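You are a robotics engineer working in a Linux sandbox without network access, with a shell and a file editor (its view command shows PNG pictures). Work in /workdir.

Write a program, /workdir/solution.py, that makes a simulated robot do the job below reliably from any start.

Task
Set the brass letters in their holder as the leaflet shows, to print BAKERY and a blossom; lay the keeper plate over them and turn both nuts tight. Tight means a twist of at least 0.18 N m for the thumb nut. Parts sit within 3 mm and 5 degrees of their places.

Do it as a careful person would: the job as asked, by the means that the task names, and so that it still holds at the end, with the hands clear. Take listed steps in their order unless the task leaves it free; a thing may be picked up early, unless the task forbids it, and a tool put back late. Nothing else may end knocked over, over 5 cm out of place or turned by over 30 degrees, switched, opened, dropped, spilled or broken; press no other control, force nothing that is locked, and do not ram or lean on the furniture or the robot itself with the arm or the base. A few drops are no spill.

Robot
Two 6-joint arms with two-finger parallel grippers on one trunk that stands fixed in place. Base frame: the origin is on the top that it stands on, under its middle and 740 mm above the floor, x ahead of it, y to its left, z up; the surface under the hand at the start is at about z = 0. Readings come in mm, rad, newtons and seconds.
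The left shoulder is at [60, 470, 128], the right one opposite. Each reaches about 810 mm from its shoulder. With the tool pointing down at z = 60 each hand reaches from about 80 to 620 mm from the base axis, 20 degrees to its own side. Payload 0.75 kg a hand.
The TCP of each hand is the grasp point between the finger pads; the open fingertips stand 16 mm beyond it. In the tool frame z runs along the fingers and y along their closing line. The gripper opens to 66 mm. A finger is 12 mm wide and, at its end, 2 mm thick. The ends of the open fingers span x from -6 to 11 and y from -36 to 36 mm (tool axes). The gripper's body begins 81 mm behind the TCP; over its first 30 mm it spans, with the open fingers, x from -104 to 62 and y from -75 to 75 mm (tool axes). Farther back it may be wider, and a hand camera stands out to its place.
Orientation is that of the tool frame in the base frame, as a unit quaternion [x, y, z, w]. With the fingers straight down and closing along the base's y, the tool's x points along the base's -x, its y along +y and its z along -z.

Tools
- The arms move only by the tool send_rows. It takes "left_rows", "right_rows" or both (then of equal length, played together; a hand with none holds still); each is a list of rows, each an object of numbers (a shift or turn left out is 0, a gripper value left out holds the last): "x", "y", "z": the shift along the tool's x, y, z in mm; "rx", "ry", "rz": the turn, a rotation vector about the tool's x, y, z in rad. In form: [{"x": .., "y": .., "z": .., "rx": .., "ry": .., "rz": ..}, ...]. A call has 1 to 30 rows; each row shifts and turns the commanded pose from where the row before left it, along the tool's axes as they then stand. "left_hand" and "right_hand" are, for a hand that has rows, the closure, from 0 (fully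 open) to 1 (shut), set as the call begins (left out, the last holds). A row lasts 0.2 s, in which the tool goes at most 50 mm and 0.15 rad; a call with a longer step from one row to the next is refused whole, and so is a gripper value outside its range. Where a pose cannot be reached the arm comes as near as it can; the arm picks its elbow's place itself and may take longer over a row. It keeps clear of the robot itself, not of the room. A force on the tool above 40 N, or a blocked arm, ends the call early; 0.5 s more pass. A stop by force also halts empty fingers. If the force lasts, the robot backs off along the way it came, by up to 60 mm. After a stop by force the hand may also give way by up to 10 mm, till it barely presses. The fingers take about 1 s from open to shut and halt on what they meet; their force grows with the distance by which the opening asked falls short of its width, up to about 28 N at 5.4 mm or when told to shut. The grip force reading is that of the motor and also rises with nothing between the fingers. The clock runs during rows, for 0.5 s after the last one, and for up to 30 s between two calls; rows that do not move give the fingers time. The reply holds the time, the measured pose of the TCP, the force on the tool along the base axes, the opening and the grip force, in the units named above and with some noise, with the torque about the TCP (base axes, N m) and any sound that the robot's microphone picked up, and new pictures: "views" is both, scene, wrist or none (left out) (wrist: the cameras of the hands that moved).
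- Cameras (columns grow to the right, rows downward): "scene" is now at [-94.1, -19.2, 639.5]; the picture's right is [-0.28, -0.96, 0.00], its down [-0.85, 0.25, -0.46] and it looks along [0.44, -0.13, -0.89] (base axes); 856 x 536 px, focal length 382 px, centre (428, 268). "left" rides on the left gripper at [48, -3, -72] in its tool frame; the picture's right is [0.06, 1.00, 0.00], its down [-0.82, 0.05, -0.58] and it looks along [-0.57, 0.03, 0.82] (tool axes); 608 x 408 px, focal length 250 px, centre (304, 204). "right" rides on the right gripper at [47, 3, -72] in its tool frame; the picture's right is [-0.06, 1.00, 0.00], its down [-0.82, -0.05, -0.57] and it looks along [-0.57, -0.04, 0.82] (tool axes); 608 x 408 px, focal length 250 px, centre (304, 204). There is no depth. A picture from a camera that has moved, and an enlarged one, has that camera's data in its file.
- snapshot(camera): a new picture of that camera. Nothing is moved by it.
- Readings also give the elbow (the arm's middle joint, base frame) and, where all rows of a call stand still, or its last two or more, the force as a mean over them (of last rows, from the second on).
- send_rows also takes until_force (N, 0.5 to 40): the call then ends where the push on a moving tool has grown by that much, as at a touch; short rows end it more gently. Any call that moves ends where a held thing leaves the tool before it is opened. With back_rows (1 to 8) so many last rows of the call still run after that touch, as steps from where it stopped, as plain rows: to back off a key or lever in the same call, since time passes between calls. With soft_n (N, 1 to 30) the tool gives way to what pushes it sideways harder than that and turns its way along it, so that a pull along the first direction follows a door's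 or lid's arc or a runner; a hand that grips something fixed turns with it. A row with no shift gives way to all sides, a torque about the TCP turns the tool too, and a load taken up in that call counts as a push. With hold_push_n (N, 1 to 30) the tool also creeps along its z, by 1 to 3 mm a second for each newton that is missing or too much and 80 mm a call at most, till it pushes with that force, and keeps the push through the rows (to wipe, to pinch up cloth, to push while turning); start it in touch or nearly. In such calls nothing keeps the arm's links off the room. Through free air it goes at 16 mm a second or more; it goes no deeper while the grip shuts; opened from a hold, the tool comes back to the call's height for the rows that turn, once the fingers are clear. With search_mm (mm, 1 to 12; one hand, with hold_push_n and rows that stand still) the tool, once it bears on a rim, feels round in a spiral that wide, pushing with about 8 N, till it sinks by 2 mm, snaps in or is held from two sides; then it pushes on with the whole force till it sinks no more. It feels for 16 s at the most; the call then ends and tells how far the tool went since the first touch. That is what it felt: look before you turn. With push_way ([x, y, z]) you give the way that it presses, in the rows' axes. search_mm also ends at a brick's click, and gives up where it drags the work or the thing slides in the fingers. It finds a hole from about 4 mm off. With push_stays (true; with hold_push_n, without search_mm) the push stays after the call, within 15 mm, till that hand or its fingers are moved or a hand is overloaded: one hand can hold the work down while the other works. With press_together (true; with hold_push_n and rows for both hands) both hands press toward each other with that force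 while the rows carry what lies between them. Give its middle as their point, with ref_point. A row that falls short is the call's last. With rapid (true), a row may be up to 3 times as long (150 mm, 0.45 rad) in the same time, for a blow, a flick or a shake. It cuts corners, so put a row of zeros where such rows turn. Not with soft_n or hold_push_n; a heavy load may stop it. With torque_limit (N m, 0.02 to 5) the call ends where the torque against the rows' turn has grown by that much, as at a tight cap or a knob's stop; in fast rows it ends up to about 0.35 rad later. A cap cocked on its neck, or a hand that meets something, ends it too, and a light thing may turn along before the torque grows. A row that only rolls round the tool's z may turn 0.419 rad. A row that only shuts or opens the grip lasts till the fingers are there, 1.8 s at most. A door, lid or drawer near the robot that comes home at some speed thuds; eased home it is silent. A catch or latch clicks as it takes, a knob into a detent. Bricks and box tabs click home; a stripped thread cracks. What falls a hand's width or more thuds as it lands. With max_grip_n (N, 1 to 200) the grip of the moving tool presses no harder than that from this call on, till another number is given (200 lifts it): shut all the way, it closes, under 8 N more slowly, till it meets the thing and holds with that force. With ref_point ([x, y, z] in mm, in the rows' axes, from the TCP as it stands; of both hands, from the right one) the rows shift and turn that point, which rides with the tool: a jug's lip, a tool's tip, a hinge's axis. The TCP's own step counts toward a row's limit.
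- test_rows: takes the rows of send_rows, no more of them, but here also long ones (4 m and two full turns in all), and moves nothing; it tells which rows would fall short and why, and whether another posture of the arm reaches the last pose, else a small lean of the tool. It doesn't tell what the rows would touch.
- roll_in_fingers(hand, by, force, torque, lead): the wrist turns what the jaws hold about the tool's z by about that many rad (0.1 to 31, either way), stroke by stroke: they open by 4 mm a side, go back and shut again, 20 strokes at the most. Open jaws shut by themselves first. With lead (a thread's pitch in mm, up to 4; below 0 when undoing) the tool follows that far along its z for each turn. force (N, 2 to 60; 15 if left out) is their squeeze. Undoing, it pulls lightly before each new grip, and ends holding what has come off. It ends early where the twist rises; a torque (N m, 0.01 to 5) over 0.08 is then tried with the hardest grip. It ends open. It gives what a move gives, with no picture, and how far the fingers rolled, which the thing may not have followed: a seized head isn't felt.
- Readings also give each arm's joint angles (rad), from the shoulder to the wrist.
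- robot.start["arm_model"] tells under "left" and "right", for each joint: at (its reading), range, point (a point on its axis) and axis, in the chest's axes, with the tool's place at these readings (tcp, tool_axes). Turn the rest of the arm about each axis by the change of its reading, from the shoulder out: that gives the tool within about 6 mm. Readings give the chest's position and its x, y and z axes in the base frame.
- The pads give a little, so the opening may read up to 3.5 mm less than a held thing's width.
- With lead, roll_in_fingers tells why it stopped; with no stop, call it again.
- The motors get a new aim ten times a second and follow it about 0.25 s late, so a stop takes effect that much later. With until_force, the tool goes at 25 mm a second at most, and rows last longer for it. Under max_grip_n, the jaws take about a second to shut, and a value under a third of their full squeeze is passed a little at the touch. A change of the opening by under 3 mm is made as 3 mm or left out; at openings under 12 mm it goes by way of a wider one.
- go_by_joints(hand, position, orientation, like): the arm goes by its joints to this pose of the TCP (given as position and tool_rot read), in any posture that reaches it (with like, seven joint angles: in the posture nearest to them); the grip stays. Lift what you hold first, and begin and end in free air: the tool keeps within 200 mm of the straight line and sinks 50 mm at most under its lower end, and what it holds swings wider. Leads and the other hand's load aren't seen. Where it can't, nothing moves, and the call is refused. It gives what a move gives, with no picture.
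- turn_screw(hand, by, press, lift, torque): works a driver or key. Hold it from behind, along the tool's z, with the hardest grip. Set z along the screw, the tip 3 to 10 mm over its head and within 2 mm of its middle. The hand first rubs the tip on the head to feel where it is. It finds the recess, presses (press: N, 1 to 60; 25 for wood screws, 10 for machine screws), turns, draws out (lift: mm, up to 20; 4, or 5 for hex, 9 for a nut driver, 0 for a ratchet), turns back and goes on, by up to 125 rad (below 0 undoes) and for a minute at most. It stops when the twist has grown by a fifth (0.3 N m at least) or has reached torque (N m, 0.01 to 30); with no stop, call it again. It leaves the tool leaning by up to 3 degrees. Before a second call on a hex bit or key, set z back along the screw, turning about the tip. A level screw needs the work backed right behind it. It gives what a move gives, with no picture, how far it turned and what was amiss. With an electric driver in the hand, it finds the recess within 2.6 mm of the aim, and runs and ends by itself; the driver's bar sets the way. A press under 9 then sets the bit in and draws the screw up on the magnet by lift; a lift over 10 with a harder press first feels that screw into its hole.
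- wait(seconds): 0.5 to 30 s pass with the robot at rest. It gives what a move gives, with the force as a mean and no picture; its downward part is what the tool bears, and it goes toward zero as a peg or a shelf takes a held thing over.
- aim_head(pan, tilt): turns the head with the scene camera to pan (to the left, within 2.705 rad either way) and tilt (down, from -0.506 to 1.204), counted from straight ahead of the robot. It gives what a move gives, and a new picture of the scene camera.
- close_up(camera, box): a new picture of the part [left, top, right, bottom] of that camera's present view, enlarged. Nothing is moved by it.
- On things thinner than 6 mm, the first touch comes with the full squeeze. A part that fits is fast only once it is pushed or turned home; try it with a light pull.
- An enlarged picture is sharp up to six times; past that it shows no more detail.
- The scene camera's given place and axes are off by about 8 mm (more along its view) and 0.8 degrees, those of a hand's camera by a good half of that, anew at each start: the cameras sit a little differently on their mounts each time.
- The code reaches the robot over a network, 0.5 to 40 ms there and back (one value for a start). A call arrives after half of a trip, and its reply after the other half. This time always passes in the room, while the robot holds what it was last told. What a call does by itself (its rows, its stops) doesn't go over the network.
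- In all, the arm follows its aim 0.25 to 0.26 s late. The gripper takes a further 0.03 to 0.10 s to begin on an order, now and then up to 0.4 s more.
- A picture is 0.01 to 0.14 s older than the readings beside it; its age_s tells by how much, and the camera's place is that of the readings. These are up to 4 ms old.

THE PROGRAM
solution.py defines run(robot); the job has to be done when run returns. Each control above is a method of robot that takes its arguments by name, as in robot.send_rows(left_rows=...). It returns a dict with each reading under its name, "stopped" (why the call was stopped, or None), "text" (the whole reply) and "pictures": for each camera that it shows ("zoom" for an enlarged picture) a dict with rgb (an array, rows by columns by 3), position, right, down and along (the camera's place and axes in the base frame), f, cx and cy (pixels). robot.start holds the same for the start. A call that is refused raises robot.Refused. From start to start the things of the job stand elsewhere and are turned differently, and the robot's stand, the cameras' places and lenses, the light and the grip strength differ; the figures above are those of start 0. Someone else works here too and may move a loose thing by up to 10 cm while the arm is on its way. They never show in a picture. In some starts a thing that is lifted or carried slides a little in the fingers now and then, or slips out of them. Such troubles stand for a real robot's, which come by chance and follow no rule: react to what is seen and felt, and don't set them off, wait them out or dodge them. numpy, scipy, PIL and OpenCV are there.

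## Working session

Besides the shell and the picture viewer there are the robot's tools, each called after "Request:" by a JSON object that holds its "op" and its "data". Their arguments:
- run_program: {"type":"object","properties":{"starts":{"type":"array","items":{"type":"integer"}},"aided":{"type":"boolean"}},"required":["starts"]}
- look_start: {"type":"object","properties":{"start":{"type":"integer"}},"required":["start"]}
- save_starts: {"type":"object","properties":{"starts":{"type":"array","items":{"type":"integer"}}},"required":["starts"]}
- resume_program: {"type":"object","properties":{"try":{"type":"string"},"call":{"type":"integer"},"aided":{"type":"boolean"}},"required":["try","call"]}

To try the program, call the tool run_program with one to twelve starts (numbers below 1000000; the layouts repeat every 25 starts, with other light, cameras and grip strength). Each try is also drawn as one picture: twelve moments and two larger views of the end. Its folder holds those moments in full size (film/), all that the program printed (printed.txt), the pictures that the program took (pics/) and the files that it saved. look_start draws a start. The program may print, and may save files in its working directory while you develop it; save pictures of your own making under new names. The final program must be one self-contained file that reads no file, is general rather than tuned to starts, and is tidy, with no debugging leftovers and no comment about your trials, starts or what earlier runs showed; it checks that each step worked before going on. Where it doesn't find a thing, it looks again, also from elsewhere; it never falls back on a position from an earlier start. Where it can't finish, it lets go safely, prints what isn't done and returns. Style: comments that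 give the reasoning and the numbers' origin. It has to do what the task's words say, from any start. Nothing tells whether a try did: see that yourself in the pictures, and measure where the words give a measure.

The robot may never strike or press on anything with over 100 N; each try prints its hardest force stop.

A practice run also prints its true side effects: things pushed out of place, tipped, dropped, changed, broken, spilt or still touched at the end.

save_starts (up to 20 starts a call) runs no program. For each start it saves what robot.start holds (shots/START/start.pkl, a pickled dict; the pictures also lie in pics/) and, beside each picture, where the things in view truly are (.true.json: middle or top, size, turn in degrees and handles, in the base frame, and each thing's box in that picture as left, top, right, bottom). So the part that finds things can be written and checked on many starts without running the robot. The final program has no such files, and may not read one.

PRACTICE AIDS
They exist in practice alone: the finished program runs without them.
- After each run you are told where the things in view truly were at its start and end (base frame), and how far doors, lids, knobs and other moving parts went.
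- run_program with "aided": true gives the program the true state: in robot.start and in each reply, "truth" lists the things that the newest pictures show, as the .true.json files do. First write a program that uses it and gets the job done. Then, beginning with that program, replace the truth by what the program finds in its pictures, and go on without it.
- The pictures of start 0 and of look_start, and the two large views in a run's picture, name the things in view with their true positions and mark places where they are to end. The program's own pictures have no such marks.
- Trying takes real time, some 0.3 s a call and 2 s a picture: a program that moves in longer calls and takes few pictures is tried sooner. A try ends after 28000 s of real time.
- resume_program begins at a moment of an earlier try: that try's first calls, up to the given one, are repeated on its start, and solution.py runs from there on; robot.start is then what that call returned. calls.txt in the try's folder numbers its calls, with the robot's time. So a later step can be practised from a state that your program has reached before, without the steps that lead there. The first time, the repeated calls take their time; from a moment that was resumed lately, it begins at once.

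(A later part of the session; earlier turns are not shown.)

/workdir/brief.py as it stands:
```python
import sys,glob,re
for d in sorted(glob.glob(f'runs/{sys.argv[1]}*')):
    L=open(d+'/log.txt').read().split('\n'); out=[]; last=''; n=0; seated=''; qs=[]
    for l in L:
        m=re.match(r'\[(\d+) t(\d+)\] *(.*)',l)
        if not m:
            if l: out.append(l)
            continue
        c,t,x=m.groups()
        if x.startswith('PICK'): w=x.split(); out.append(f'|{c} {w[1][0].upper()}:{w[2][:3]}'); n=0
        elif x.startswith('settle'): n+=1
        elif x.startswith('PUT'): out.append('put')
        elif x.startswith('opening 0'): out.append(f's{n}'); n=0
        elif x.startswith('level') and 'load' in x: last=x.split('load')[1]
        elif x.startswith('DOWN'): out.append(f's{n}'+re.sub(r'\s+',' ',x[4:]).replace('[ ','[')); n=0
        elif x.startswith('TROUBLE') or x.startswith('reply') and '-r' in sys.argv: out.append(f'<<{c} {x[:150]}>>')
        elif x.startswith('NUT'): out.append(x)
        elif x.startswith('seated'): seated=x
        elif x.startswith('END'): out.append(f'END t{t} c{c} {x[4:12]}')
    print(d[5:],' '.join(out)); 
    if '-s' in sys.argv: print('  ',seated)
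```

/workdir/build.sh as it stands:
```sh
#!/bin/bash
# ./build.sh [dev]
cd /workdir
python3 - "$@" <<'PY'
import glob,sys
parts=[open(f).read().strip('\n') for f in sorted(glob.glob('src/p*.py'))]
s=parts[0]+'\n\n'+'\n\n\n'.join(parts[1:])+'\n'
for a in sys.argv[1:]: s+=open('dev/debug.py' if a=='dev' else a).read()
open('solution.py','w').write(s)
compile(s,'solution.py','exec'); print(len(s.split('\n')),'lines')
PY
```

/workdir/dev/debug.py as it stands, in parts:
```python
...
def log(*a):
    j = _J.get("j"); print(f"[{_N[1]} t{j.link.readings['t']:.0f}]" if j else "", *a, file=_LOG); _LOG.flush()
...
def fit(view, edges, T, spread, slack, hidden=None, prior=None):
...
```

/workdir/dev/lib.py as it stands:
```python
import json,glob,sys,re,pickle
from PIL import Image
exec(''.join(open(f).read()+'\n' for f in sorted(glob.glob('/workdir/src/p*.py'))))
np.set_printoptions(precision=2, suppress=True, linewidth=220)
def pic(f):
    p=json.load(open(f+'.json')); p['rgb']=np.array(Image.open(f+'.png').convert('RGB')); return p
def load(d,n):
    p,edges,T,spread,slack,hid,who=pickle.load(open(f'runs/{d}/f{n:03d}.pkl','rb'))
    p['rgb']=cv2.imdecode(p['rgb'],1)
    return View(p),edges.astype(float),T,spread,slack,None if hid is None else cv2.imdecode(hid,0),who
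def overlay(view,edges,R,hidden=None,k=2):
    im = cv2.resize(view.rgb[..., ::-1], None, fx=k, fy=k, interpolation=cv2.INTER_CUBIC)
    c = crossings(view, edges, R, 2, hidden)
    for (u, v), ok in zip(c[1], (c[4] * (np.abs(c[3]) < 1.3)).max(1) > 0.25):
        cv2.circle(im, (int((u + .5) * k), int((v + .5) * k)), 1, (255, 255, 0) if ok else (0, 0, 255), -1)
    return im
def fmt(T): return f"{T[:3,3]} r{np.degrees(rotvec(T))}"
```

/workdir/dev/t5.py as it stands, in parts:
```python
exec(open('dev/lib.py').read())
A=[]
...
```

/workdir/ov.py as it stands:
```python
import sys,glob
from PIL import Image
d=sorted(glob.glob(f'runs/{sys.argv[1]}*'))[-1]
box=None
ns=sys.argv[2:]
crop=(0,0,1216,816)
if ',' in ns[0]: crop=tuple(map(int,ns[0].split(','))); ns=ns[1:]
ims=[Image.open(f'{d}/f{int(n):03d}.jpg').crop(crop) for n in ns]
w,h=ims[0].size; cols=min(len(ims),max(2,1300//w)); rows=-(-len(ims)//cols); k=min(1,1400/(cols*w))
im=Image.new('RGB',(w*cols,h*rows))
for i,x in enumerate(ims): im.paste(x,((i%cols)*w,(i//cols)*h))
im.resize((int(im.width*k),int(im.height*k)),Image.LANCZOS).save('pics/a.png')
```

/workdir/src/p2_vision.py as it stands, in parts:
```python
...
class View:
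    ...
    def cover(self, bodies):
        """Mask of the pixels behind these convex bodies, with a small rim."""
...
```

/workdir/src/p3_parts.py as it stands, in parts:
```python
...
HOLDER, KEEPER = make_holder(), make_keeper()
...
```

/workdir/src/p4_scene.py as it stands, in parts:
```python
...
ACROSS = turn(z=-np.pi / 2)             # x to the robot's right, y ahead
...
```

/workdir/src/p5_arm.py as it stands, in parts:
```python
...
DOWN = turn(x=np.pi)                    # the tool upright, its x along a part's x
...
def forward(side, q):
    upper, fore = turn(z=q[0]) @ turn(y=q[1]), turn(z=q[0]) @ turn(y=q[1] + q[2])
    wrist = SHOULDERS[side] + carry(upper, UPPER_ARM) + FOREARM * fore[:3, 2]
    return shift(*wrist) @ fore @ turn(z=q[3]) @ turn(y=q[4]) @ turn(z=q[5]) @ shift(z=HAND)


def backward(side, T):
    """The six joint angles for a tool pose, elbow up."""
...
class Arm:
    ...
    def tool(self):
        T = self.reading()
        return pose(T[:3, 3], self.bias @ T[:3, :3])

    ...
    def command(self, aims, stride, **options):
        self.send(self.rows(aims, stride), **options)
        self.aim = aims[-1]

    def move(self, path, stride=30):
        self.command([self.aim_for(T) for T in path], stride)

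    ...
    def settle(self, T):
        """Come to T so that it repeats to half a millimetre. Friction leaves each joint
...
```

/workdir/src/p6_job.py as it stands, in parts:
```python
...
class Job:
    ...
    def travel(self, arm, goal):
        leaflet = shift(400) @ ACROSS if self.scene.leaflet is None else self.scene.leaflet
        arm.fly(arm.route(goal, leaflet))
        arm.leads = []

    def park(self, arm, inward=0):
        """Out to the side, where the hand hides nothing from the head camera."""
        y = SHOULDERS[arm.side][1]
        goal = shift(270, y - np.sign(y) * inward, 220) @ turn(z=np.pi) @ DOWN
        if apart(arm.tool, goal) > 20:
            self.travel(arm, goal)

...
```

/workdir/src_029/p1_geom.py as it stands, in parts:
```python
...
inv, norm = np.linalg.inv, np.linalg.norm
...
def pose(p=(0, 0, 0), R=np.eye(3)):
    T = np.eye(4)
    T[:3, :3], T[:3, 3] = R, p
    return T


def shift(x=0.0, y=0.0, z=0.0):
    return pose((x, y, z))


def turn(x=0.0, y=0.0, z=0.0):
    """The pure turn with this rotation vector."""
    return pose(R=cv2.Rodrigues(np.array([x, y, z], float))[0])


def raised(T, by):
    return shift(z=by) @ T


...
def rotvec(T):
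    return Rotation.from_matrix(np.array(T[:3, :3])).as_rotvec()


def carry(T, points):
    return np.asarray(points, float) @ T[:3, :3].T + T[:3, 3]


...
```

```bash
cd /workdir; cp -r src src_035; python3 brief.py 035 | sed 's/NUT //g; s/ s[0-3]\b//g; s/|[0-9]* [LR]:[A-Za-z]* put//g; s/\[-\?0\.[0-9]* -\?0\.[0-9]* -\?[01]\.[0-9]*\]//g; s/|[0-9]* R:[BAKERY] //g; s/tip \[[^]]*\]//g; s/  */ /g' | cut -c1-700
```

```text
035_start59 |116 L:K s4 put s4 s4 |269 L:Y s4 put [-0.2 -0.3 0. ] |330 R:blo |355 R:kee [-0.8 -0.5 5.5 -0.2 -0.8 -0.1] |390 R:nut catch True s9 tw0.29- tw0.25+ |542 R:nut catch True s6 tw0.29+ tw0.29+ END t1190 c697 cpu 93.5
035_start61 |279 R:blo |305 R:kee [0.5 -0.5 12.1 0.2 -0. 0.1] [0. -0.1 4.8 0.3 -0.1 0.1] |349 R:nut catch True s6 tw0.29- tw0.25+ |493 R:nut catch True s6 tw0.29- tw0.25+ tw0.29+ END t1123 c663 cpu 83.2
035_start63 [-0.2 -0.2 -0. ] [-0.7 -0.3 -0. ] |298 R:blo |329 R:kee [0.8 -0.2 12.2 0.1 -0.1 -0. ] <<366 TROUBLE the hand's camera doesn't make out the holder>> put |380 R:kee [-1.1 -0.7 5.8 -0. 3.2 0.2] [-1.5 0. 4. 0.1 -0.1 0.5] |418 R:nut catch True s11 tw0.29+ |560 R:nut catch True s12 s4 tw0.29- tw0.25+ tw0.29+ END t1406 c911 cpu 99.9
035_start64 <<59 TROUBLE the B is not where it was>> [-0.3 -0.4 0. ] |394 R:blo |421 R:kee [0.1 -0. 3.5 -0. -0.2 -0. ] |452 R:nut catch True s6 tw0.29+ |563 R:nut catch True s8 tw0.29+ tw0.29+ END t1230 c750 cpu 111.
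035_start66 [0. -0.3 0. ] [-0.4 -0.4 -0. ] [-1.2 -2.4 6.5] |288 R:blo |314 R:kee [3.5 -0.1 7.7 0. 4.1 -0.2] [-2.7 0.3 2.8 0. 1.9 0.1] |353 R:nut catch True s7 tw0.29- tw0.25+ |498 R:nut catch True s6 tw0.29+ tw0.29- tw0.25+ END t1180 c670 cpu 78.9
035_start67 <<150 TROUBLE the K sits badly in the fingers>> <<151 TROUBLE the right arm stopped in row 1 (right hand): the held thing left the tool>> |364 R:blo |389 R:kee [-0.7 0.3 12.6 0.2 0.5 -0.3] [0.2 -0.2 1.6 0.2 1. 0.3] |432 R:nut catch True s12 tw0.29+ |576 R:nut catch True s6 tw0.29- tw0.25- tw0.22- tw0.20+ tw0.29- tw0.25+ END t1338 c788 cpu 112.
035_start68 s4 s5 |268 L:Y s5 put <<306 TROUBLE the Y is not where it was>> |344 R:blo |369 R:kee [-1. -1.1 5.1 0.1 -0.5 -0.2] |407 R:nut catch True s6 tw0.29+ |540 R:nut catch True s10 tw0.29- tw0.25+ tw0.29+ END t1205 c735 cpu 101.
035_start69 [-1.8 -2.3 7.5] |259 R:blo s4 |291 R:kee [0.1 -0.6 12. 0.1 -0.1 -0.1] [-0.5 -0.4 12.7 0.5 0.2 0.1] [-0.8 0.5 12.9 0.3 0. -0.3] [0.4 -1. 12.6 0.3 0.3 0.3] [-2.1 -0.2 7.9 0.3 4.1 0.1] [-1.1 -0.7 2.6 0.1 1.7 0. ] |374 R:nut <<378 TROUBLE the nut is not where it was>> |416 R:nut catch True s8 tw0.29+ |552 R:nut catch True s6 tw0.29+ tw0.29+ END t1151 c727 cpu 96.8
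035_start70 s5 |321 R:blo |349 R:kee s4 [0.1 -1. 6. 0.2 -0. 0. ] |386 R:nut catch True s10 tw0.29+ |527 R:nut catch True s9 s4 tw0.29+ tw0.29+ END t1168 c701 cpu 99.6
035_start8 <<91 TROUBLE the A is not where it was>> s4 |362 R:blo |390 R:kee [-0.8 -0.8 5.6 0.2 0.2 0.1] |423 R:nut catch True s5 tw0.29- tw0.25+ |567 R:nut catch True s5 tw0.29- tw0.25+ tw0.29+ END t1282 c777 cpu 109.
```

View /workdir/runs/035_start67/film.png

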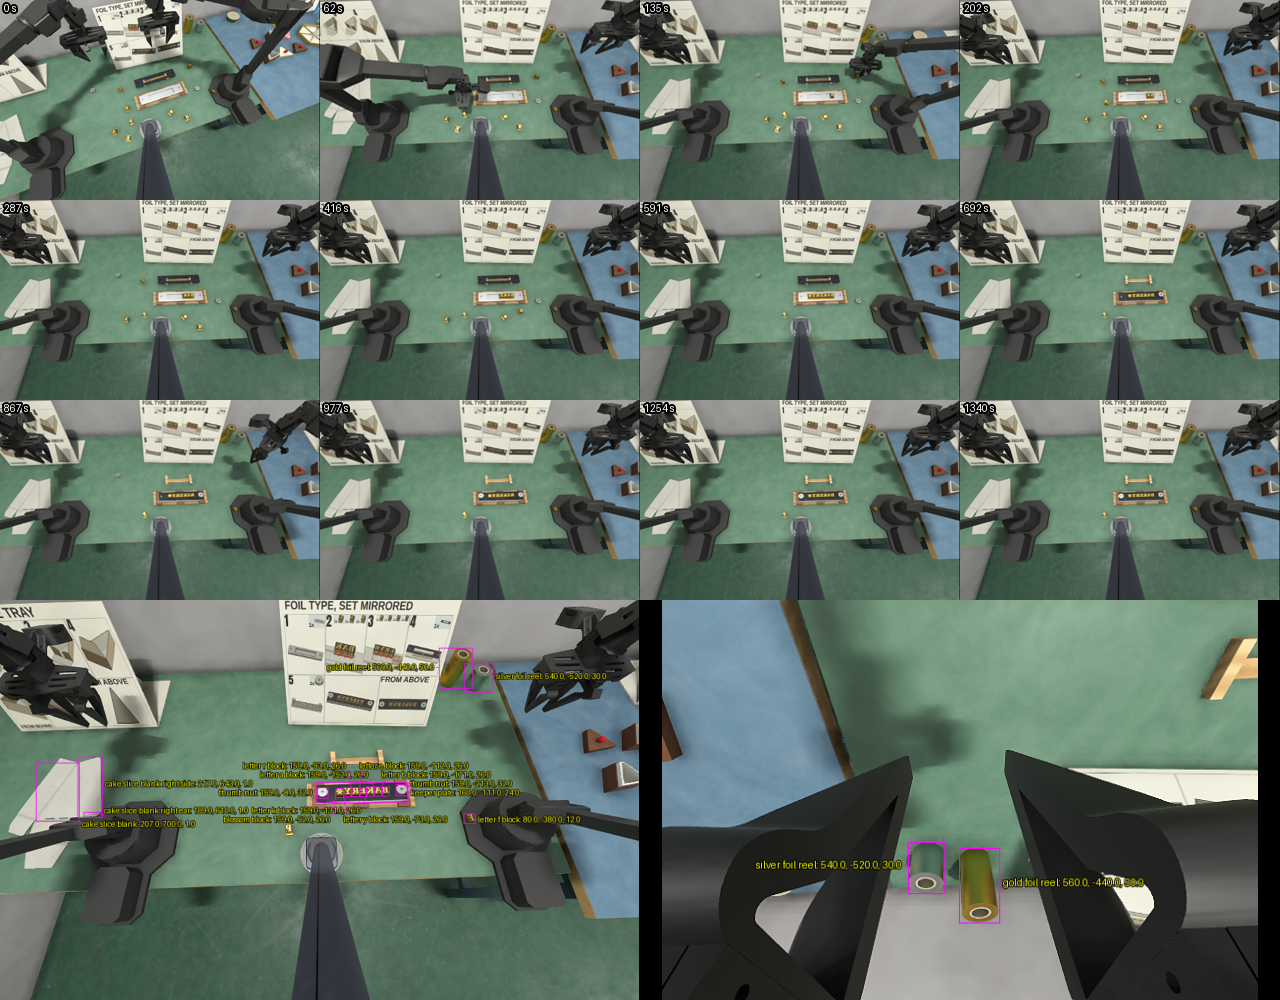

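```bash
cd /workdir && awk '/PICK right keeper/{f=1} f&&/move right|DOWN/{print} /PICK right nut/{f=0}' runs/035_start69/log.txt | sed -n '5,22p' | cut -c1-170; grep -n -B4 -A1 "NUT tw" runs/035_start67/log.txt | grep -v "fit\|level" | cut -c1-230 | tail -28
```

```text
[309 t452]  move right [ 162.7 -116.3   45.8] err [0.1 0.4 1.8] r[-0.  -0.   0.2] F[ 0.1 -0.1  8.9]
[310 t453]  move right [ 162.7 -116.3   42.8] err [0.1 0.4 4.8] r[ 0.2 -0.1  0.2] F[ 0.1 -1.2 13.6]
[312 t453] DOWN [ 0.1 -0.6 12.   0.1 -0.1 -0.1]
[313 t454]  move right [ 162.7 -116.3   68.8] err [ -1.9   2.  -10.7] r[-0.2 -0.2  0.4] F[ 2.  10.1 -7. ]
[323 t462]  move right [ 163.2 -118.4   45. ] err [0.1 1.3 2.8] r[ 0.2 -0.4  0.5] F[0.  0.9 3. ]
[325 t462] DOWN [-0.5 -0.4 12.7  0.5  0.2  0.1]
[326 t463]  move right [ 163.2 -118.4   68. ] err [ -3.5  -5.7 -11.3] r[-1.9  0.5  0.5] F[-0.7 -0.2 -4.5]
[333 t469]  move right [ 163.2 -118.    45.6] err [1.1 1.3 2.5] r[ 0.  -0.2 -0. ] F[ 0.2 -0.3  6.2]
[335 t469] DOWN [-0.8  0.5 12.9  0.3  0.  -0.3]
[336 t470]  move right [ 163.2 -118.    68.6] err [ -2.1  -5.8 -12.3] r[-2.   0.4  0.3] F[ 0.6 -0.4 -4.5]
[340 t473]  move right [ 163.3 -118.    45.2] err [-0.8  0.5  2.8] r[ 0.5 -0.2  0.7] F[-0.9 -4.5  6.9]
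[342 t473] DOWN [ 0.4 -1.  12.6  0.3  0.3  0.3]
[343 t474]  move right [ 163.3 -118.    68.2] err [ -3.6  -5.2 -13. ] r[-1.9  0.5  0.6] F[ 0.3  0.1 -4.6]
[353 t482]  move right [ 163.2 -117.9   45.5] err [0.3 1.9 2. ] r[ 0.2 -0.3  0.5] F[0.4 1.2 3.5]
[354 t483]  move right [ 163.2 -117.9   42.5] err [0.3 2.8 1.7] r[ 0.4 -0.3  0.3] F[-0.5  0.1  3.4]
[355 t483]  move right [ 163.2 -117.9   39.5] err [0.5 2.9 3.6] r[ 0.6 -0.3  0.3] F[0.2 0.1 8.3]
[357 t483] DOWN [-2.1 -0.2  7.9  0.3  4.1  0.1]
[358 t486]  move right [ 163.2 -117.9   39.5] err [-0.2  2.6 -1.9] r[-0.1 -0.1  0.2] F[3.7 7.2 1.6]
850-[704 t1172]  opening 39.0 -> 38.9 f0.1
--
861-[712 t1183]  move right [163.1 -12.   44. ] err [-0.3  0.3  1. ] r[ 0.  -0.3  0.5] F[0.1 2.9 1.8]
862-[713 t1185]  opening 0.0 -> 25.0 f23.4
863:[715 t1195] NUT tw0.25-
864-[716 t1197]  opening 39.0 -> 38.9 f0.0
--
875-[724 t1207]  move right [162.9 -12.   44. ] err [-0.3 -0.5  1.4] r[-0.1  0.   0.4] F[0.8 0.9 2.4]
876-[725 t1209]  opening 0.0 -> 25.0 f23.5
877:[727 t1220] NUT tw0.22-
878-[728 t1222]  opening 39.0 -> 38.9 f0.0
--
889-[736 t1232]  move right [163.3 -12.1  44. ] err [-0.1  0.  -0.5] r[-0.5 -0.   0.1] F[-0.6 -1.9  2.2]
890-[737 t1234]  opening 0.0 -> 25.0 f23.3
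891-[738 t1241]   reply send_rows {'torque_limit': 0.198, 'ref_point': [4.3, 0.0, 0.0]} | right joints allow a turn about the tool's z of: [5.411, -0.524] stopped in row 18 (right hand): the torque grew by the amount asked; the co
892:[738 t1241] NUT tw0.20+
893-[739 t1243]  opening 38.6 -> 38.4 f0.0
--
923-[765 t1288]  move right [ 163.6 -218.    45.2] err [-0.1 -0.6  0.1] r[ 0.1 -0.   0.2] F[1.6 1.3 2.7]
924-[766 t1290]  opening 0.0 -> 25.0 f23.7
925:[768 t1301] NUT tw0.29-
926-[769 t1303]  opening 39.0 -> 39.1 f0.0
--
937-[777 t1313]  move right [ 163.6 -218.    45.2] err [-0.1 -0.1  0.1] r[ 0.1 -0.   0.2] F[0.  1.3 2.2]
938-[778 t1315]  opening 0.0 -> 24.8 f22.8
939-[779 t1325]   reply send_rows {'torque_limit': 0.252, 'ref_point': [4.3, 0.0, 0.0]} | right joints allow a turn about the tool's z of: [5.236, -0.698] stopped in row 26 (right hand): the torque grew by the amount asked; the co
940:[779 t1325] NUT tw0.25+
941-[780 t1327]  opening 38.6 -> 38.4 f0.2
```

```bash
cd /workdir && head -c 600 shots/0/pics/000_scene.true.json; echo; grep -n " 45[2-4]\.\| 46[1-3]\.\| 469\.\| 473\." runs/035_start69/calls.txt | cut -c1-150 | head -20; tail -3 runs/035_start69/calls.txt | cut -c1-200
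```

```text
{"time_s": 0.0, "things": [{"name": "letter b block", "centre": [324.0, 171.0, 12.0], "size": [18.0, 28.0, 23.0], "yaw": 20.0, "tilt": 0, "foot_top_z": [0.0, 23.0], "box": [269, 249, 288, 268]}, {"name": "letter a block", "centre": [-9.0, -131.0, 12.0], "size": [20.0, 28.0, 23.0], "yaw": 118.0, "tilt": 0, "foot_top_z": [0.0, 23.0], "box": [476, 379, 497, 401]}, {"name": "letter k block", "centre": [179.0, 214.0, 12.0], "size": [21.0, 28.0, 23.0], "yaw": -90.0, "tilt": 0, "foot_top_z": [0.0, 23.0], "box": [251, 326, 269, 346]}, {"name": "letter e block", "centre": [277.0, 20.0, 12.0], "size": [
310:310 452.6 s send_rows
311:311 452.6 s close_up
312:312 452.7 s close_up
313:313 454.0 s send_rows
323:323 462.0 s send_rows
324:324 462.0 s close_up
325:325 462.0 s close_up
326:326 463.3 s send_rows
336:336 469.9 s send_rows
340:340 473.1 s send_rows
341:341 473.1 s close_up
342:342 473.2 s close_up
725 1151.6 s close_up
726 1151.9 s close_up
727 1152.2 s close_up
```

```bash
cd /workdir && cp solution.py /tmp/sol_dev.py && cat > solution.py <<'E'
import cv2, numpy as np
def run(robot):
    r = robot.snapshot(camera="right")
    for t in r.get("truth", []):
        if any(k in t["name"] for k in ("keeper plate", "holder", "block")): print(t["name"][:9], t["centre"], t["yaw"], t["tilt"], t["foot_top_z"], end="; ")
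    cv2.imwrite("a.png", cv2.resize(r["pictures"]["right"]["rgb"][..., ::-1], None, fx=2, fy=2))
E
python3 ov.py 035_start69 0,0,1216,816 $(awk '/PICK right keeper/{f=1} f&&/sight_holder q/{print $3} /DOWN \[ 0.1 -0.6/{exit}' runs/035_start69/log.txt | tail -1 | tr -d fit) $(awk '/PICK right keeper/{f=1} f&&/check_grip q/{print $3} /DOWN \[ 0.1 -0.6/{exit}' runs/035_start69/log.txt | tail -1 | tr -d fit)
```

```text
(no output)
```

View /workdir/pics/a.png

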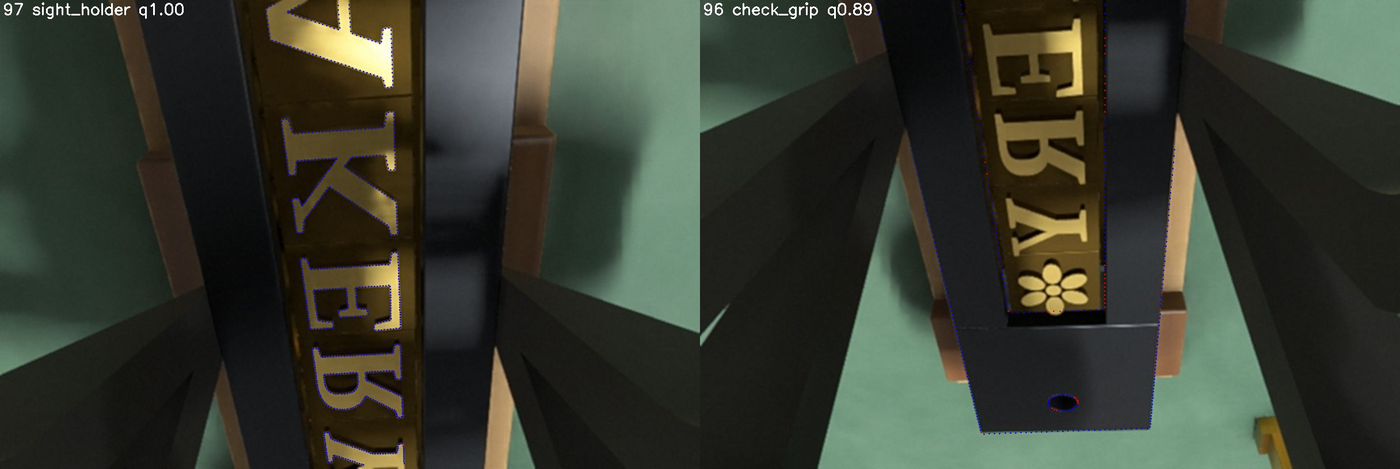

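Request:
{"op": "resume_program", "data": {"try": "035_start69", "call": 310, "aided": true}}

```text
start 69: the program ran to its end; ended at 453 s after 1 calls; force stops 0; side effects: type keeper is still touched; picture: runs/036_start69/film.png
truly, at the start (base frame, mm): letter b block middle [253.0, -48.0, 12.0], turned -100.0 degrees; letter a block middle [204.0, -274.0, 12.0], turned 168.0 degrees; letter k block middle [189.0, 154.0, 12.0], turned 7.0 degrees; letter e block middle [53.0, -123.0, 12.0], turned -92.0 degrees; letter r block middle [1.0, -123.0, 12.0], turned -20.0 degrees; letter y block middle [23.0, 145.0, 12.0], turned -156.0 degrees; blossom block middle [422.0, -348.0, 12.0], turned 50.0 degrees; keeper plate middle [276.0, -214.0, 17.0], turned -93.0 degrees; thumb nut middle [185.0, 233.0, 5.0], turned 121.0 degrees; thumb nut middle [218.0, -396.0, 5.0], turned -154.0 degrees; keeper rest middle [276.0, -214.0, 7.0], turned -93.0 degrees; leaflet middle [509.0, -45.0, 133.0], turned -91.0 degrees; type holder middle [160.0, -110.0, 20.0], turned -90.0 degrees; letter p block middle [70.0, 80.0, 12.0], turned -86.0 degrees; gold foil reel middle [560.0, -440.0, 50.0], turned 90.0 degrees; letter f block middle [80.0, -380.0, 12.0], turned -85.0 degrees
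truly, at the end (base frame, mm): letter b block middle [159.0, -171.0, 26.0], turned -90.0 degrees; letter a block middle [159.0, -152.0, 26.0], turned -90.0 degrees; letter k block middle [159.0, -131.0, 26.0], turned -90.0 degrees; letter e block middle [159.0, -112.0, 26.0], turned -90.0 degrees; letter r block middle [159.0, -93.0, 26.0], turned -90.0 degrees; letter y block middle [159.0, -74.0, 26.0], turned -90.0 degrees; blossom block middle [159.0, -54.0, 26.0], turned -90.0 degrees; keeper plate middle [159.0, -113.0, 37.0], turned -90.0 degrees; thumb nut middle [185.0, 233.0, 5.0], turned 121.0 degrees; thumb nut middle [218.0, -396.0, 5.0], turned -154.0 degrees; type holder middle [159.0, -111.0, 20.0], turned -90.0 degrees; keeper rest middle [275.0, -214.0, 7.0], turned -93.0 degrees; letter p block middle [70.0, 80.0, 12.0], turned -86.0 degrees; cake slice blank right side middle [218.0, 642.0, 1.0], turned to -0.0 degrees (shut 90.0, open 0.0); letter f block middle [80.0, -380.0, 12.0], turned -85.0 degrees; cake slice blank right ear middle [109.0, 610.0, 1.0], turned to -0.0 degrees (shut 107.0, open 0.0)
truly, parts that move: cake slice blank right side turns from 90 (shut) to 0 (open) degrees: -0 at the start, -0 to -0 on the way, -0 at the end; cake slice blank right ear turns from 107 (shut) to 0 (open) degrees: -0 at the start, -0 to -0 on the way, -0 at the end
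letter b  [159.0, -171.0, 26.0] -90.0 0 [14.0, 37.0]; letter a  [159.0, -152.0, 26.0] -90.0 0 [14.0, 37.0]; letter k  [159.0, -131.0, 26.0] -90.0 0 [14.0, 37.0]; letter e  [159.0, -112.0, 26.0] -90.0 0 [14.0, 37.0]; letter r  [159.0, -93.0, 26.0] -90.0 0 [14.0, 37.0]; letter y  [159.0, -74.0, 26.0] -90.0 0 [14.0, 37.0]; blossom b [159.0, -54.0, 26.0] -90.0 0 [14.0, 37.0]; keeper pl [159.0, -113.0, 37.0] -90.0 0 [34.0, 39.0]; type hold [159.0, -111.0, 20.0] -90.0 0 [6.0, 34.0]; letter p  [70.0, 80.0, 12.0] -86.0 0 [0.0, 23.0]; letter f  [80.0, -380.0, 12.0] -85.0 0 [0.0, 23.0];
```

```bash
cd /workdir && cp /tmp/sol_dev.py solution.py; python3 -c "
import json
for t in json.load(open('shots/0/pics/000_scene.true.json'))['things']:
    if 'keeper' in t['name'] or 'holder' in t['name']: print(t['name'],t['size'])
"; cat > dev/t6.py <<'E'
exec(open('dev/lib.py').read())
for d in sorted(glob.glob('runs/03[45]_*')):
    L=open(d+'/log.txt').read()
    if 'PICK right keeper' not in L: continue
    L=L[L.rindex('PICK right keeper'):]; L=L[:L.index('DOWN [')]
    a=int(re.findall(r'fit(\d+) check_grip',L)[-2]); b=int(re.findall(r'fit(\d+) sight_holder',L)[-2]); d=d[5:]
    vk,ek,Tk,sk,slk,hk,_=load(d,a); vh,eh,Th,sh,slh,hh,_=load(d,b)
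    K,q=fit(vk,ek,Tk,sk,slk,hk); H,qh=fit(vh,eh,Th,sh,slh,hh)
    g=eh[np.abs(eh[:,0,2]-15.7)<0.2]
    hid=np.maximum(hk,vk.cover([carry(K,s) for s in KEEPER.solids]))
    H2,q2=fit(vk,g,H,[3,3,3,.003,.003,.02],1.2,hid)
    H3,q3=fit(vk,g,H,[3,3,3,.05,.003,.02],1.2,hid)
    r=lambda T:np.r_[(inv(H)@T)[:3,3],np.degrees(rotvec(inv(H)@T))[1]]
    outer=(np.abs(ek[:,0,0])>117)|(np.abs(ek[:,0,1])>23.9)
    Ko,_=fit(vk,ek[outer],K,sk,0.7,hk); Ki,_=fit(vk,ek[~outer],K,sk,0.7,hk)
    Kp,_=fit(vk,ek,pose(K[:3,3],K[:3,:3]@turn(y=-rotvec(inv(H)@K)[1])[:3,:3]),[6,6,6,1e-4,1e-4,.05],1,hk)
    print(d,'K',r(K),'out',r(Ko),'in',r(Ki),'flat',r(Kp)[:3],'Hfar',r(H2)[:3])
E
python3 dev/t6.py
```

```text
keeper plate [235.0, 48.0, 5.0]
keeper rest [150.0, 56.0, 14.0]
type holder [235.0, 52.0, 28.0]
034_start12 K [ 0.87  0.02 19.05  0.17] out [ 0.93  0.06 18.98  0.22] in [ 0.06  0.29 17.72  0.77] flat [ 0.74 -0.03 19.28] Hfar [0.14 0.   0.26]
034_start15 K [ 0.64 -0.44 19.26 -0.05] out [ 0.72 -0.4  19.33 -0.09] in [-0.22 -0.41 17.95  0.48] flat [ 0.67 -0.43 19.19] Hfar [ 0.1  -0.    0.17]
034_start2 K [-0.2  -0.5  18.11  0.01] out [-0.08 -0.51 18.21 -0.02] in [-1.06 -0.57 17.03  0.41] flat [-0.21 -0.5  18.13] Hfar [-0.02  0.04 -0.01]
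034_start21 K [ 1.05  0.19 17.14  0.04] out [ 1.28  0.19 17.26 -0.05] in [ 0.34  0.27 16.13  0.44] flat [ 1.02  0.19 17.17] Hfar [ 0.03 -0.02  0.06]
034_start7 K [ 1.44 -0.07 17.24 -0.28] out [ 1.62 -0.07 17.2  -0.22] in [-0.72 -0.13 14.13  0.84] flat [ 1.55  0.02 16.84] Hfar [0.12 0.04 0.19]
035_start59 K [ 0.18 -0.17 18.79 -0.02] out [ 0.2  -0.19 18.76 -0.01] in [ 2.23 -0.65 21.45 -0.83] flat [ 0.19 -0.17 18.75] Hfar [0.14 0.04 0.3 ]
035_start61 K [ 0.67  0.44 18.77 -0.11] out [ 0.57  0.49 18.79 -0.12] in [-0.53  0.62 17.42  0.27] flat [ 0.72  0.46 18.64] Hfar [0.1  0.   0.16]
035_start63 K [ 0.51 -0.94 19.67 -0.05] out [ 0.64 -0.94 19.65 -0.02] in [-0.51 -0.82 18.13  0.53] flat [ 0.55 -0.93 19.6 ] Hfar [ 0.01 -0.02  0.05]
035_start64 K [ 0.45 -0.8  20.2   0.13] out [ 0.59 -0.81 20.34  0.08] in [-0.49 -0.8  19.    0.56] flat [ 0.33 -0.8  20.36] Hfar [0.05 0.04 0.09]
035_start66 K [ 0.23 -0.3  18.99 -0.25] out [ 0.35 -0.32 18.94 -0.2 ] in [ 0.29  0.33 19.   -0.21] flat [ 0.4  -0.25 18.67] Hfar [0.33 0.01 0.49]
035_start67 K [ 1.17  0.2  17.65 -0.19] out [ 1.1   0.26 17.61 -0.17] in [ 1.29  0.15 17.7  -0.16] flat [ 1.29  0.21 17.45] Hfar [0.02 0.01 0.04]
035_start68 K [ 0.72 -0.75 17.79  0.07] out [ 0.81 -0.76 17.75  0.08] in [ 0.84 -0.76 17.82  0.11] flat [ 0.66 -0.76 17.86] Hfar [ 0.07 -0.03  0.1 ]
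035_start69 K [ 0.05 -0.31 19.29 -0.03] out [ 0.14 -0.3  19.29 -0.02] in [-0.14 -0.32 19.01  0.1 ] flat [ 0.07 -0.3  19.26] Hfar [ 0.1  -0.03  0.15]
035_start70 K [ 0.64  0.4  18.2   0.05] out [ 0.59  0.41 18.33 -0.04] in [-0.02  0.41 17.52  0.24] flat [ 0.6   0.4  18.24] Hfar [ 0.   -0.03  0.13]
035_start8 K [ 0.45 -0.02 18.71 -0.49] out [ 0.52 -0.   18.72 -0.5 ] in [ 0.39 -0.05 18.52 -0.38] flat [ 0.62  0.15 18.05] Hfar [ 0.13 -0.02  0.18]
```

```bash
cd /workdir && grep -B22 "TROUBLE the hand's camera" runs/035_start63/log.txt | cut -c1-190 | grep -v "grip \["; python3 ov.py 035_start63 0,0,1216,816 $(grep -B8 "TROUBLE the hand's camera" runs/035_start63/log.txt | grep -o "fit[0-9]* sight_holder" | tail -2 | tr -d 'a-z_' | tr '\n' ' ')
```

```text
[353 t515]   level [ 113.3 -115.1   24.2] h-89.9 tilt[ 0. -0.] bias [ 1.2 -0.2  0.8] load [ 0.8 -0.2 12.2] r[ 0.1 -0.1 -0. ]
[353 t515] DOWN [ 0.8 -0.2 12.2  0.1 -0.1 -0. ]
[354 t516]  move right [ 113.1 -112.6   66.4] err [ -0.7   1.4 -10.4] r[-0.2 -0.1  0.4] F[ 0.4  9.2 -6.8]
[355 t518]  settle right [ 113.1 -112.8   52. ] err [-0.2  1.8  0.9] r[ 0.5 -0.1  0.1] lead [-5.1 -3.3  0.4] F[0.4 2.4 1.3]
[357 t518]   fit99 check_grip q0.65 d [-7.9  0.1 -1.7] r[ 0.  -8.7 -0.2]
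[357 t518]   fit100 sight_holder q1.00 d [-0.1  0.1  0.1] r[-0.  0. -0.]
[357 t518]   level [ 113.3 -115.2   24.2] h-89.9 tilt[0. 0.] bias [ 1.1 -0.2  0.9] load [-8.8 -0.4 17.8] r[ 0.1 -8.2 -0.3]
[358 t520]  settle right [ 113.1 -122.2   53.1] err [-0.2  8.8  5.4] r[ 2.  -0.1 -0. ] lead [ -5.  -10.9  -4.4] F[ 0.9 13.5  0.3]
[360 t520]   fit101 check_grip q0.31 d [-1.   0.1 -2.6] r[-0.   2.2  1.6]
[360 t520]   fit102 sight_holder q1.00 d [-0.3  0.1 -1.4] r[-0.1  0.1 -0.1]
[360 t520]   level [ 113.6 -115.    22.8] h-89.9 tilt[0. 0.] bias [ 1.  -0.3  0.9] load [-14.   -0.4  22.5] r[  0.2 -11.2  -0.3]
[361 t523]  settle right [ 113.1 -130.6   52. ] err [-0.1 11.   8.1] r[ 2.2 -0.5  0.3] lead [ -5.1 -15.3  -8.4] F[ 2.  19.7 -2.1]
[363 t523]   fit103 check_grip q0.30 d [-12.1  -0.   -3.1] r[ 0. -2.  1.]
[363 t523]   fit104 sight_holder q0.96 d [ 0.2 -0.5  3.2] r[-0.4  1.7  0.1]
[363 t523]   level [ 113.3 -116.3   25.9] h-89.9 tilt[0. 0.] bias [-0.7 -0.7  0.9] load [-2.4  0.1 22.6] r[ 0.9 -9.1  0. ]
[364 t526]  settle right [ 112.7 -124.7   55.2] err [ 1.1 -4.8 -2.4] r[-0.9 -0.1  0.5] lead [-6.2 -2.9 -0.4] F[1.7 1.6 2.2]
[366 t526]   fit105 check_grip q0.87 d [-0.5  0.1 -0.9] r[ 0.  -4.2 -0.3]
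[366 t526]   fit106 sight_holder q0.27 d [ 4.8 -0.3  4.4] r[ 0.  -0.1  0.1]
[366 t526] TROUBLE the hand's camera doesn't make out the holder
```

View /workdir/pics/a.png

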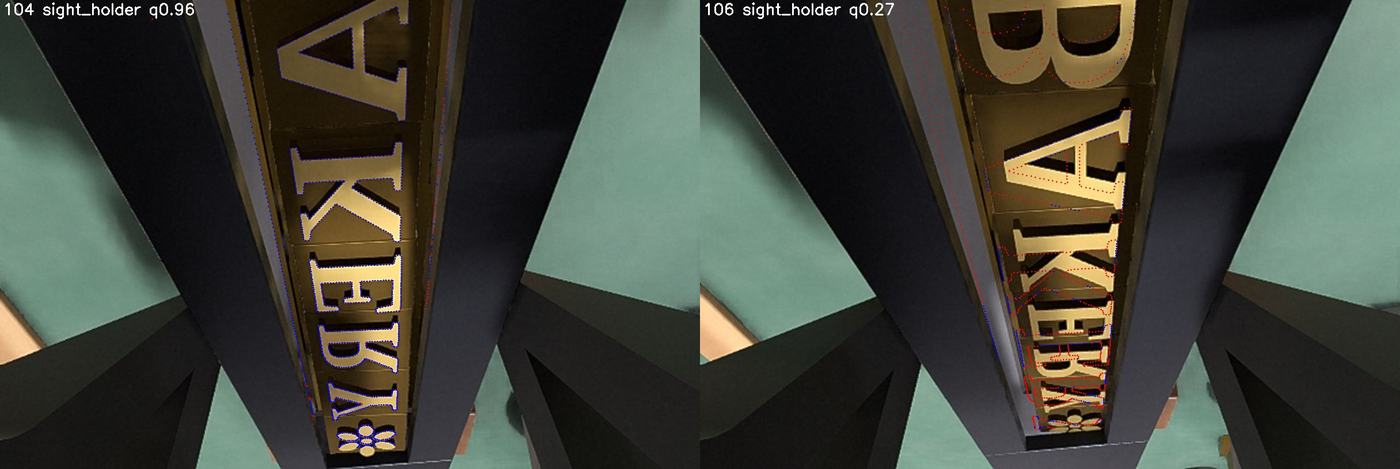

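```bash
cd /workdir && cat > dev/t7.py <<'E'

def run(robot):
    j = _J["j"] = Job(robot); arm = j.right
    j.park(j.left); j.park(arm)
    for p in ((160,-110),(110,-20),(160,-200)):
        T = shift(*p, 110) @ ACROSS @ DOWN
        j.travel(arm, T)
        for band in ((0,0,0),(0.022,0.022,0.022),(0.022,0.022,0.0),(0.026,0.018,0.03)):
            arm.settle(raised(T,-10)); arm.move([raised(T,-18)],4)
            t0=arm.tool; q=backward(arm.side,arm.aim); dq=backward(arm.side,raised(arm.aim,10))-q
            b=np.zeros(6); b[[1,2,4]]=band
            start=forward(arm.side,q+np.sign(dq)*b); out=[]
            for z in (0,4,8,16):
                arm.command([raised(start,z)],4); out.append(f"{(arm.tool-t0)[:3,3]} {np.degrees(rotvec(arm.tool@inv(t0)))[0]:.1f}")
            print(p,band,np.sign(dq)[[1,2,4]],' '.join(out))
E
./build.sh dev dev/t7.py
```

```text
1507 lines
```

Request:
{"op": "run_program", "data": {"starts": [0,1], "aided": true}}

```text
start 0: the program ran to its end; ended at 108 s after 79 calls; force stops 0; side effects: none; picture: runs/037_start0/film.png
truly, at the start (base frame, mm): letter b block middle [324.0, 171.0, 12.0], turned 20.0 degrees; letter a block middle [-9.0, -131.0, 12.0], turned 118.0 degrees; letter k block middle [179.0, 214.0, 12.0], turned -90.0 degrees; letter e block middle [277.0, 20.0, 12.0], turned -103.0 degrees; letter r block middle [223.0, -477.0, 12.0], turned 126.0 degrees; letter y block middle [154.0, 119.0, 12.0], turned -99.0 degrees; blossom block middle [201.0, -341.0, 12.0], turned -2.0 degrees; keeper plate middle [255.0, -193.0, 17.0], turned -91.0 degrees; thumb nut middle [101.0, 333.0, 5.0], turned 2.0 degrees; thumb nut middle [288.0, -357.0, 5.0], turned 45.0 degrees; leaflet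 middle [478.0, -164.0, 133.0], turned -102.0 degrees; keeper rest middle [255.0, -193.0, 7.0], turned -91.0 degrees; type holder middle [160.0, -110.0, 20.0], turned -90.0 degrees; letter p block middle [70.0, 80.0, 12.0], turned -86.0 degrees; letter f block middle [80.0, -380.0, 12.0], turned -85.0 degrees; gold foil reel middle [560.0, -440.0, 50.0], turned 90.0 degrees
truly, at the end (base frame, mm): letter b block middle [324.0, 171.0, 12.0], turned 20.0 degrees; letter a block middle [-9.0, -131.0, 12.0], turned 118.0 degrees; letter k block middle [179.0, 214.0, 12.0], turned -90.0 degrees; letter e block middle [277.0, 20.0, 12.0], turned -103.0 degrees; letter r block middle [223.0, -477.0, 12.0], turned 126.0 degrees; letter y block middle [154.0, 119.0, 12.0], turned -99.0 degrees; blossom block middle [201.0, -341.0, 12.0], turned -2.0 degrees; keeper plate middle [255.0, -193.0, 17.0], turned -91.0 degrees; thumb nut middle [101.0, 333.0, 5.0], turned 2.0 degrees; thumb nut middle [288.0, -357.0, 5.0], turned 45.0 degrees; type holder middle [160.0, -110.0, 20.0], turned -90.0 degrees; keeper rest middle [255.0, -193.0, 7.0], turned -91.0 degrees; letter f block middle [80.0, -380.0, 12.0], turned -85.0 degrees; cake slice blank right side middle [218.0, 642.0, 1.0], turned to -0.0 degrees (shut 90.0, open 0.0); cake slice blank right ear middle [109.0, 610.0, 1.0], turned to -0.0 degrees (shut 107.0, open 0.0); letter p block middle [70.0, 80.0, 12.0], turned -86.0 degrees
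truly, parts that move: cake slice blank right side turns from 90 (shut) to 0 (open) degrees: -0 at the start, -0 to -0 on the way, -0 at the end; cake slice blank right ear turns from 107 (shut) to 0 (open) degrees: -0 at the start, -0 to -0 on the way, -0 at the end
(160, -110) (0, 0, 0) [-1. -1.  1.] [-0.7 -1.1 -1. ] -0.4 [-1.2 -3.5 -1. ] -1.1 [-1.7 -4.8  0. ] -1.6 [-1.4 -4.2  5.1] -2.0
(160, -110) (0.022, 0.022, 0.022) [-1. -1.  1.] [-0.2 -1.3  3.1] -0.2 [-0.3 -1.1  6.8] -0.2 [-0.1 -0.8 11.1] -0.3 [ 0.2  0.2 19.3] -0.3
(160, -110) (0.022, 0.022, 0.0) [-1. -1.  1.] [1.1 1.1 3.8] 0.7 [1.  0.9 6.2] 0.6 [0.9 0.8 9.7] 0.6 [ 0.3  2.2 18.5] 0.6
(160, -110) (0.026, 0.018, 0.03) [-1. -1.  1.] [-1.3 -4.1  1.8] -1.3 [-1.4 -3.6  6.1] -1.5 [-1.3 -4.3  9.4] -1.5 [-2.3 -3.1 16.4] -1.5
(110, -20) (0, 0, 0) [-1. -1.  1.] [ 0.  -0.1 -0.2] -0.0 [ 0.1 -0.7 -0.1] -0.3 [-0.2 -3.4 -0.5] -1.1 [-0.5 -5.   2.8] -1.7
(110, -20) (0.022, 0.022, 0.022) [-1. -1.  1.] [-0.3 -1.9  1.5] -0.8 [-0.3 -2.3  5. ] -0.8 [-0.5 -2.5  9. ] -0.8 [-0.4 -2.  16.1] -0.8
(110, -20) (0.022, 0.022, 0.0) [-1. -1.  1.] [0.4 3.1 3.5] 0.2 [0.3 3.3 6.4] 0.2 [0.5 3.9 8.9] 0.1 [ 0.4  4.6 16.9] -0.1
(110, -20) (0.026, 0.018, 0.03) [-1. -1.  1.] [-0.6 -4.3  1.8] -1.2 [-0.4 -4.6  6.6] -1.1 [-0.6 -3.3 11.3] -1.1 [-0.5 -3.6 17.7] -1.1
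(160, -200) (0, 0, 0) [-1. -1.  1.] [ 0.  -0.1 -0.2] 0.0 [-0.9 -2.9 -0.4] -0.7 [-1.6 -4.6 -0.2] -1.3 [-1.8 -5.5  6.7] -1.5
(160, -200) (0.022, 0.022, 0.022) [-1. -1.  1.] [-1.1 -2.1  2.9] -0.5 [-1.4 -2.6  6. ] -0.5 [-1.4 -2.3 10.9] -0.5 [-1.5 -2.3 19.1] -0.5
(160, -200) (0.022, 0.022, 0.0) [-1. -1.  1.] [0.6 3.4 4.4] 0.8 [0.5 3.2 8.4] 1.0 [ 0.3  3.3 11.9] 1.0 [ 0.6  4.1 20.3] 1.1
(160, -200) (0.026, 0.018, 0.03) [-1. -1.  1.] [-1.6 -3.3  3.1] -0.6 [-1.9 -4.9  7.2] -0.8 [-1.4 -4.8 10.7] -0.6 [-1.5 -5.3 19.4] -0.6

start 1: the program ran to its end; ended at 106 s after 79 calls; force stops 0; side effects: none; picture: runs/037_start1/film.png
truly, at the start (base frame, mm): letter b block middle [1.0, 225.0, 12.0], turned 58.0 degrees; letter a block middle [2.0, -267.0, 12.0], turned -73.0 degrees; letter k block middle [346.0, -64.0, 12.0], turned 157.0 degrees; letter e block middle [350.0, 97.0, 12.0], turned 94.0 degrees; letter r block middle [164.0, -327.0, 12.0], turned -45.0 degrees; letter y block middle [123.0, 190.0, 12.0], turned 86.0 degrees; blossom block middle [275.0, -308.0, 12.0], turned 35.0 degrees; keeper plate middle [274.0, -88.0, 17.0], turned -81.0 degrees; thumb nut middle [151.0, 353.0, 5.0], turned -163.0 degrees; thumb nut middle [71.0, -137.0, 5.0], turned -128.0 degrees; leaflet middle [508.0, -93.0, 133.0], turned -93.0 degrees; keeper rest middle [274.0, -88.0, 7.0], turned -81.0 degrees; type holder middle [160.0, -110.0, 20.0], turned -90.0 degrees; letter p block middle [70.0, 80.0, 12.0], turned -86.0 degrees; gold foil reel middle [560.0, -440.0, 50.0], turned 90.0 degrees; letter f block middle [80.0, -380.0, 12.0], turned -85.0 degrees
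truly, at the end (base frame, mm): letter b block middle [1.0, 225.0, 12.0], turned 58.0 degrees; letter a block middle [2.0, -267.0, 12.0], turned -73.0 degrees; letter k block middle [346.0, -64.0, 12.0], turned 157.0 degrees; letter e block middle [350.0, 97.0, 12.0], turned 94.0 degrees; letter r block middle [164.0, -327.0, 12.0], turned -45.0 degrees; letter y block middle [123.0, 190.0, 12.0], turned 86.0 degrees; keeper plate middle [274.0, -88.0, 17.0], turned -81.0 degrees; thumb nut middle [151.0, 353.0, 5.0], turned -163.0 degrees; thumb nut middle [71.0, -137.0, 5.0], turned -128.0 degrees; type holder middle [160.0, -110.0, 20.0], turned -90.0 degrees; keeper rest middle [274.0, -88.0, 7.0], turned -81.0 degrees; letter f block middle [80.0, -380.0, 12.0], turned -85.0 degrees; cake slice blank right side middle [217.0, 643.0, 1.0], turned to -0.0 degrees (shut 90.0, open 0.0); cake slice blank right ear middle [109.0, 610.0, 1.0], turned to -0.0 degrees (shut 107.0, open 0.0); letter p block middle [70.0, 80.0, 12.0], turned -86.0 degrees; cake slice blank middle [207.0, 700.0, 1.0], turned -90.0 degrees
truly, parts that move: cake slice blank right side turns from 90 (shut) to 0 (open) degrees: -0 at the start, -0 to -0 on the way, -0 at the end; cake slice blank right ear turns from 107 (shut) to 0 (open) degrees: -0 at the start, -0 to -0 on the way, -0 at the end
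(160, -110) (0, 0, 0) [-1. -1.  1.] [-0.1 -0.2 -0.7] -0.2 [-1.6 -2.5 -0.6] -0.9 [-2.1 -4.  -0.2] -1.4 [-2.2 -2.8  6.2] -1.7
(160, -110) (0.022, 0.022, 0.022) [-1. -1.  1.] [-0.7  0.   4.5] -0.6 [-0.8 -0.2  6.2] -0.7 [-1.2 -0.8 10.7] -0.7 [-1.3 -1.3 18.7] -0.7
(160, -110) (0.022, 0.022, 0.0) [-1. -1.  1.] [0.9 4.  3.4] 0.6 [0.6 3.4 7.8] 0.6 [ 0.8  3.6 10.5] 0.6 [ 1.   3.8 20. ] 0.6
(160, -110) (0.026, 0.018, 0.03) [-1. -1.  1.] [-1.7 -3.3  4. ] -0.6 [-1.5 -2.4  8. ] -0.6 [-1.6 -2.7 11.6] -0.5 [-1.3 -3.  19.1] -0.6
(110, -20) (0, 0, 0) [-1. -1.  1.] [-0.1 -0.1 -0.1] 0.0 [-0.8 -1.5 -0.4] -0.3 [-0.4 -3.9  0.7] -1.3 [-0.8 -4.9  4.1] -1.8
(110, -20) (0.022, 0.022, 0.022) [-1. -1.  1.] [-1.6 -2.   2. ] -0.8 [-1.6 -1.3  5.8] -0.9 [-1.4 -0.7  9.5] -0.8 [-1.8 -1.  16.8] -0.8
(110, -20) (0.022, 0.022, 0.0) [-1. -1.  1.] [-0.5  2.2  1. ] 0.9 [-0.4  2.6  5. ] 1.1 [-0.3  2.6  8.4] 0.9 [-0.3  2.6 16.9] 1.1
(110, -20) (0.026, 0.018, 0.03) [-1. -1.  1.] [ 0.4 -2.   4.4] -0.6 [ 0.3 -3.   7. ] -0.6 [ 0.4 -2.4 10.3] -0.7 [ 0.4 -1.7 19.8] -0.8
(160, -200) (0, 0, 0) [-1. -1.  1.] [-0.2 -0.8 -1.1] -0.1 [-0.5 -2.3 -0.9] -0.5 [-1.5 -4.3  0.1] -1.3 [-1.6 -4.4  8.5] -1.5
(160, -200) (0.022, 0.022, 0.022) [-1. -1.  1.] [-0.1 -0.5  4.4] -0.1 [-0.1 -0.3  7.9] -0.1 [ 0.  -0.5 12.3] -0.1 [-0.1 -0.8 19.6] -0.1
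(160, -200) (0.022, 0.022, 0.0) [-1. -1.  1.] [1.  2.3 3.8] 0.9 [1.  2.8 8.3] 1.1 [ 0.9  2.2 11.5] 1.1 [ 0.9  2.9 20.3] 1.1
(160, -200) (0.026, 0.018, 0.03) [-1. -1.  1.] [-1.2 -3.6  6.3] -0.8 [-1.3 -3.5  9.4] -0.6 [-1.2 -3.  12.9] -0.6 [-1.1 -3.3 20.6] -0.6
```

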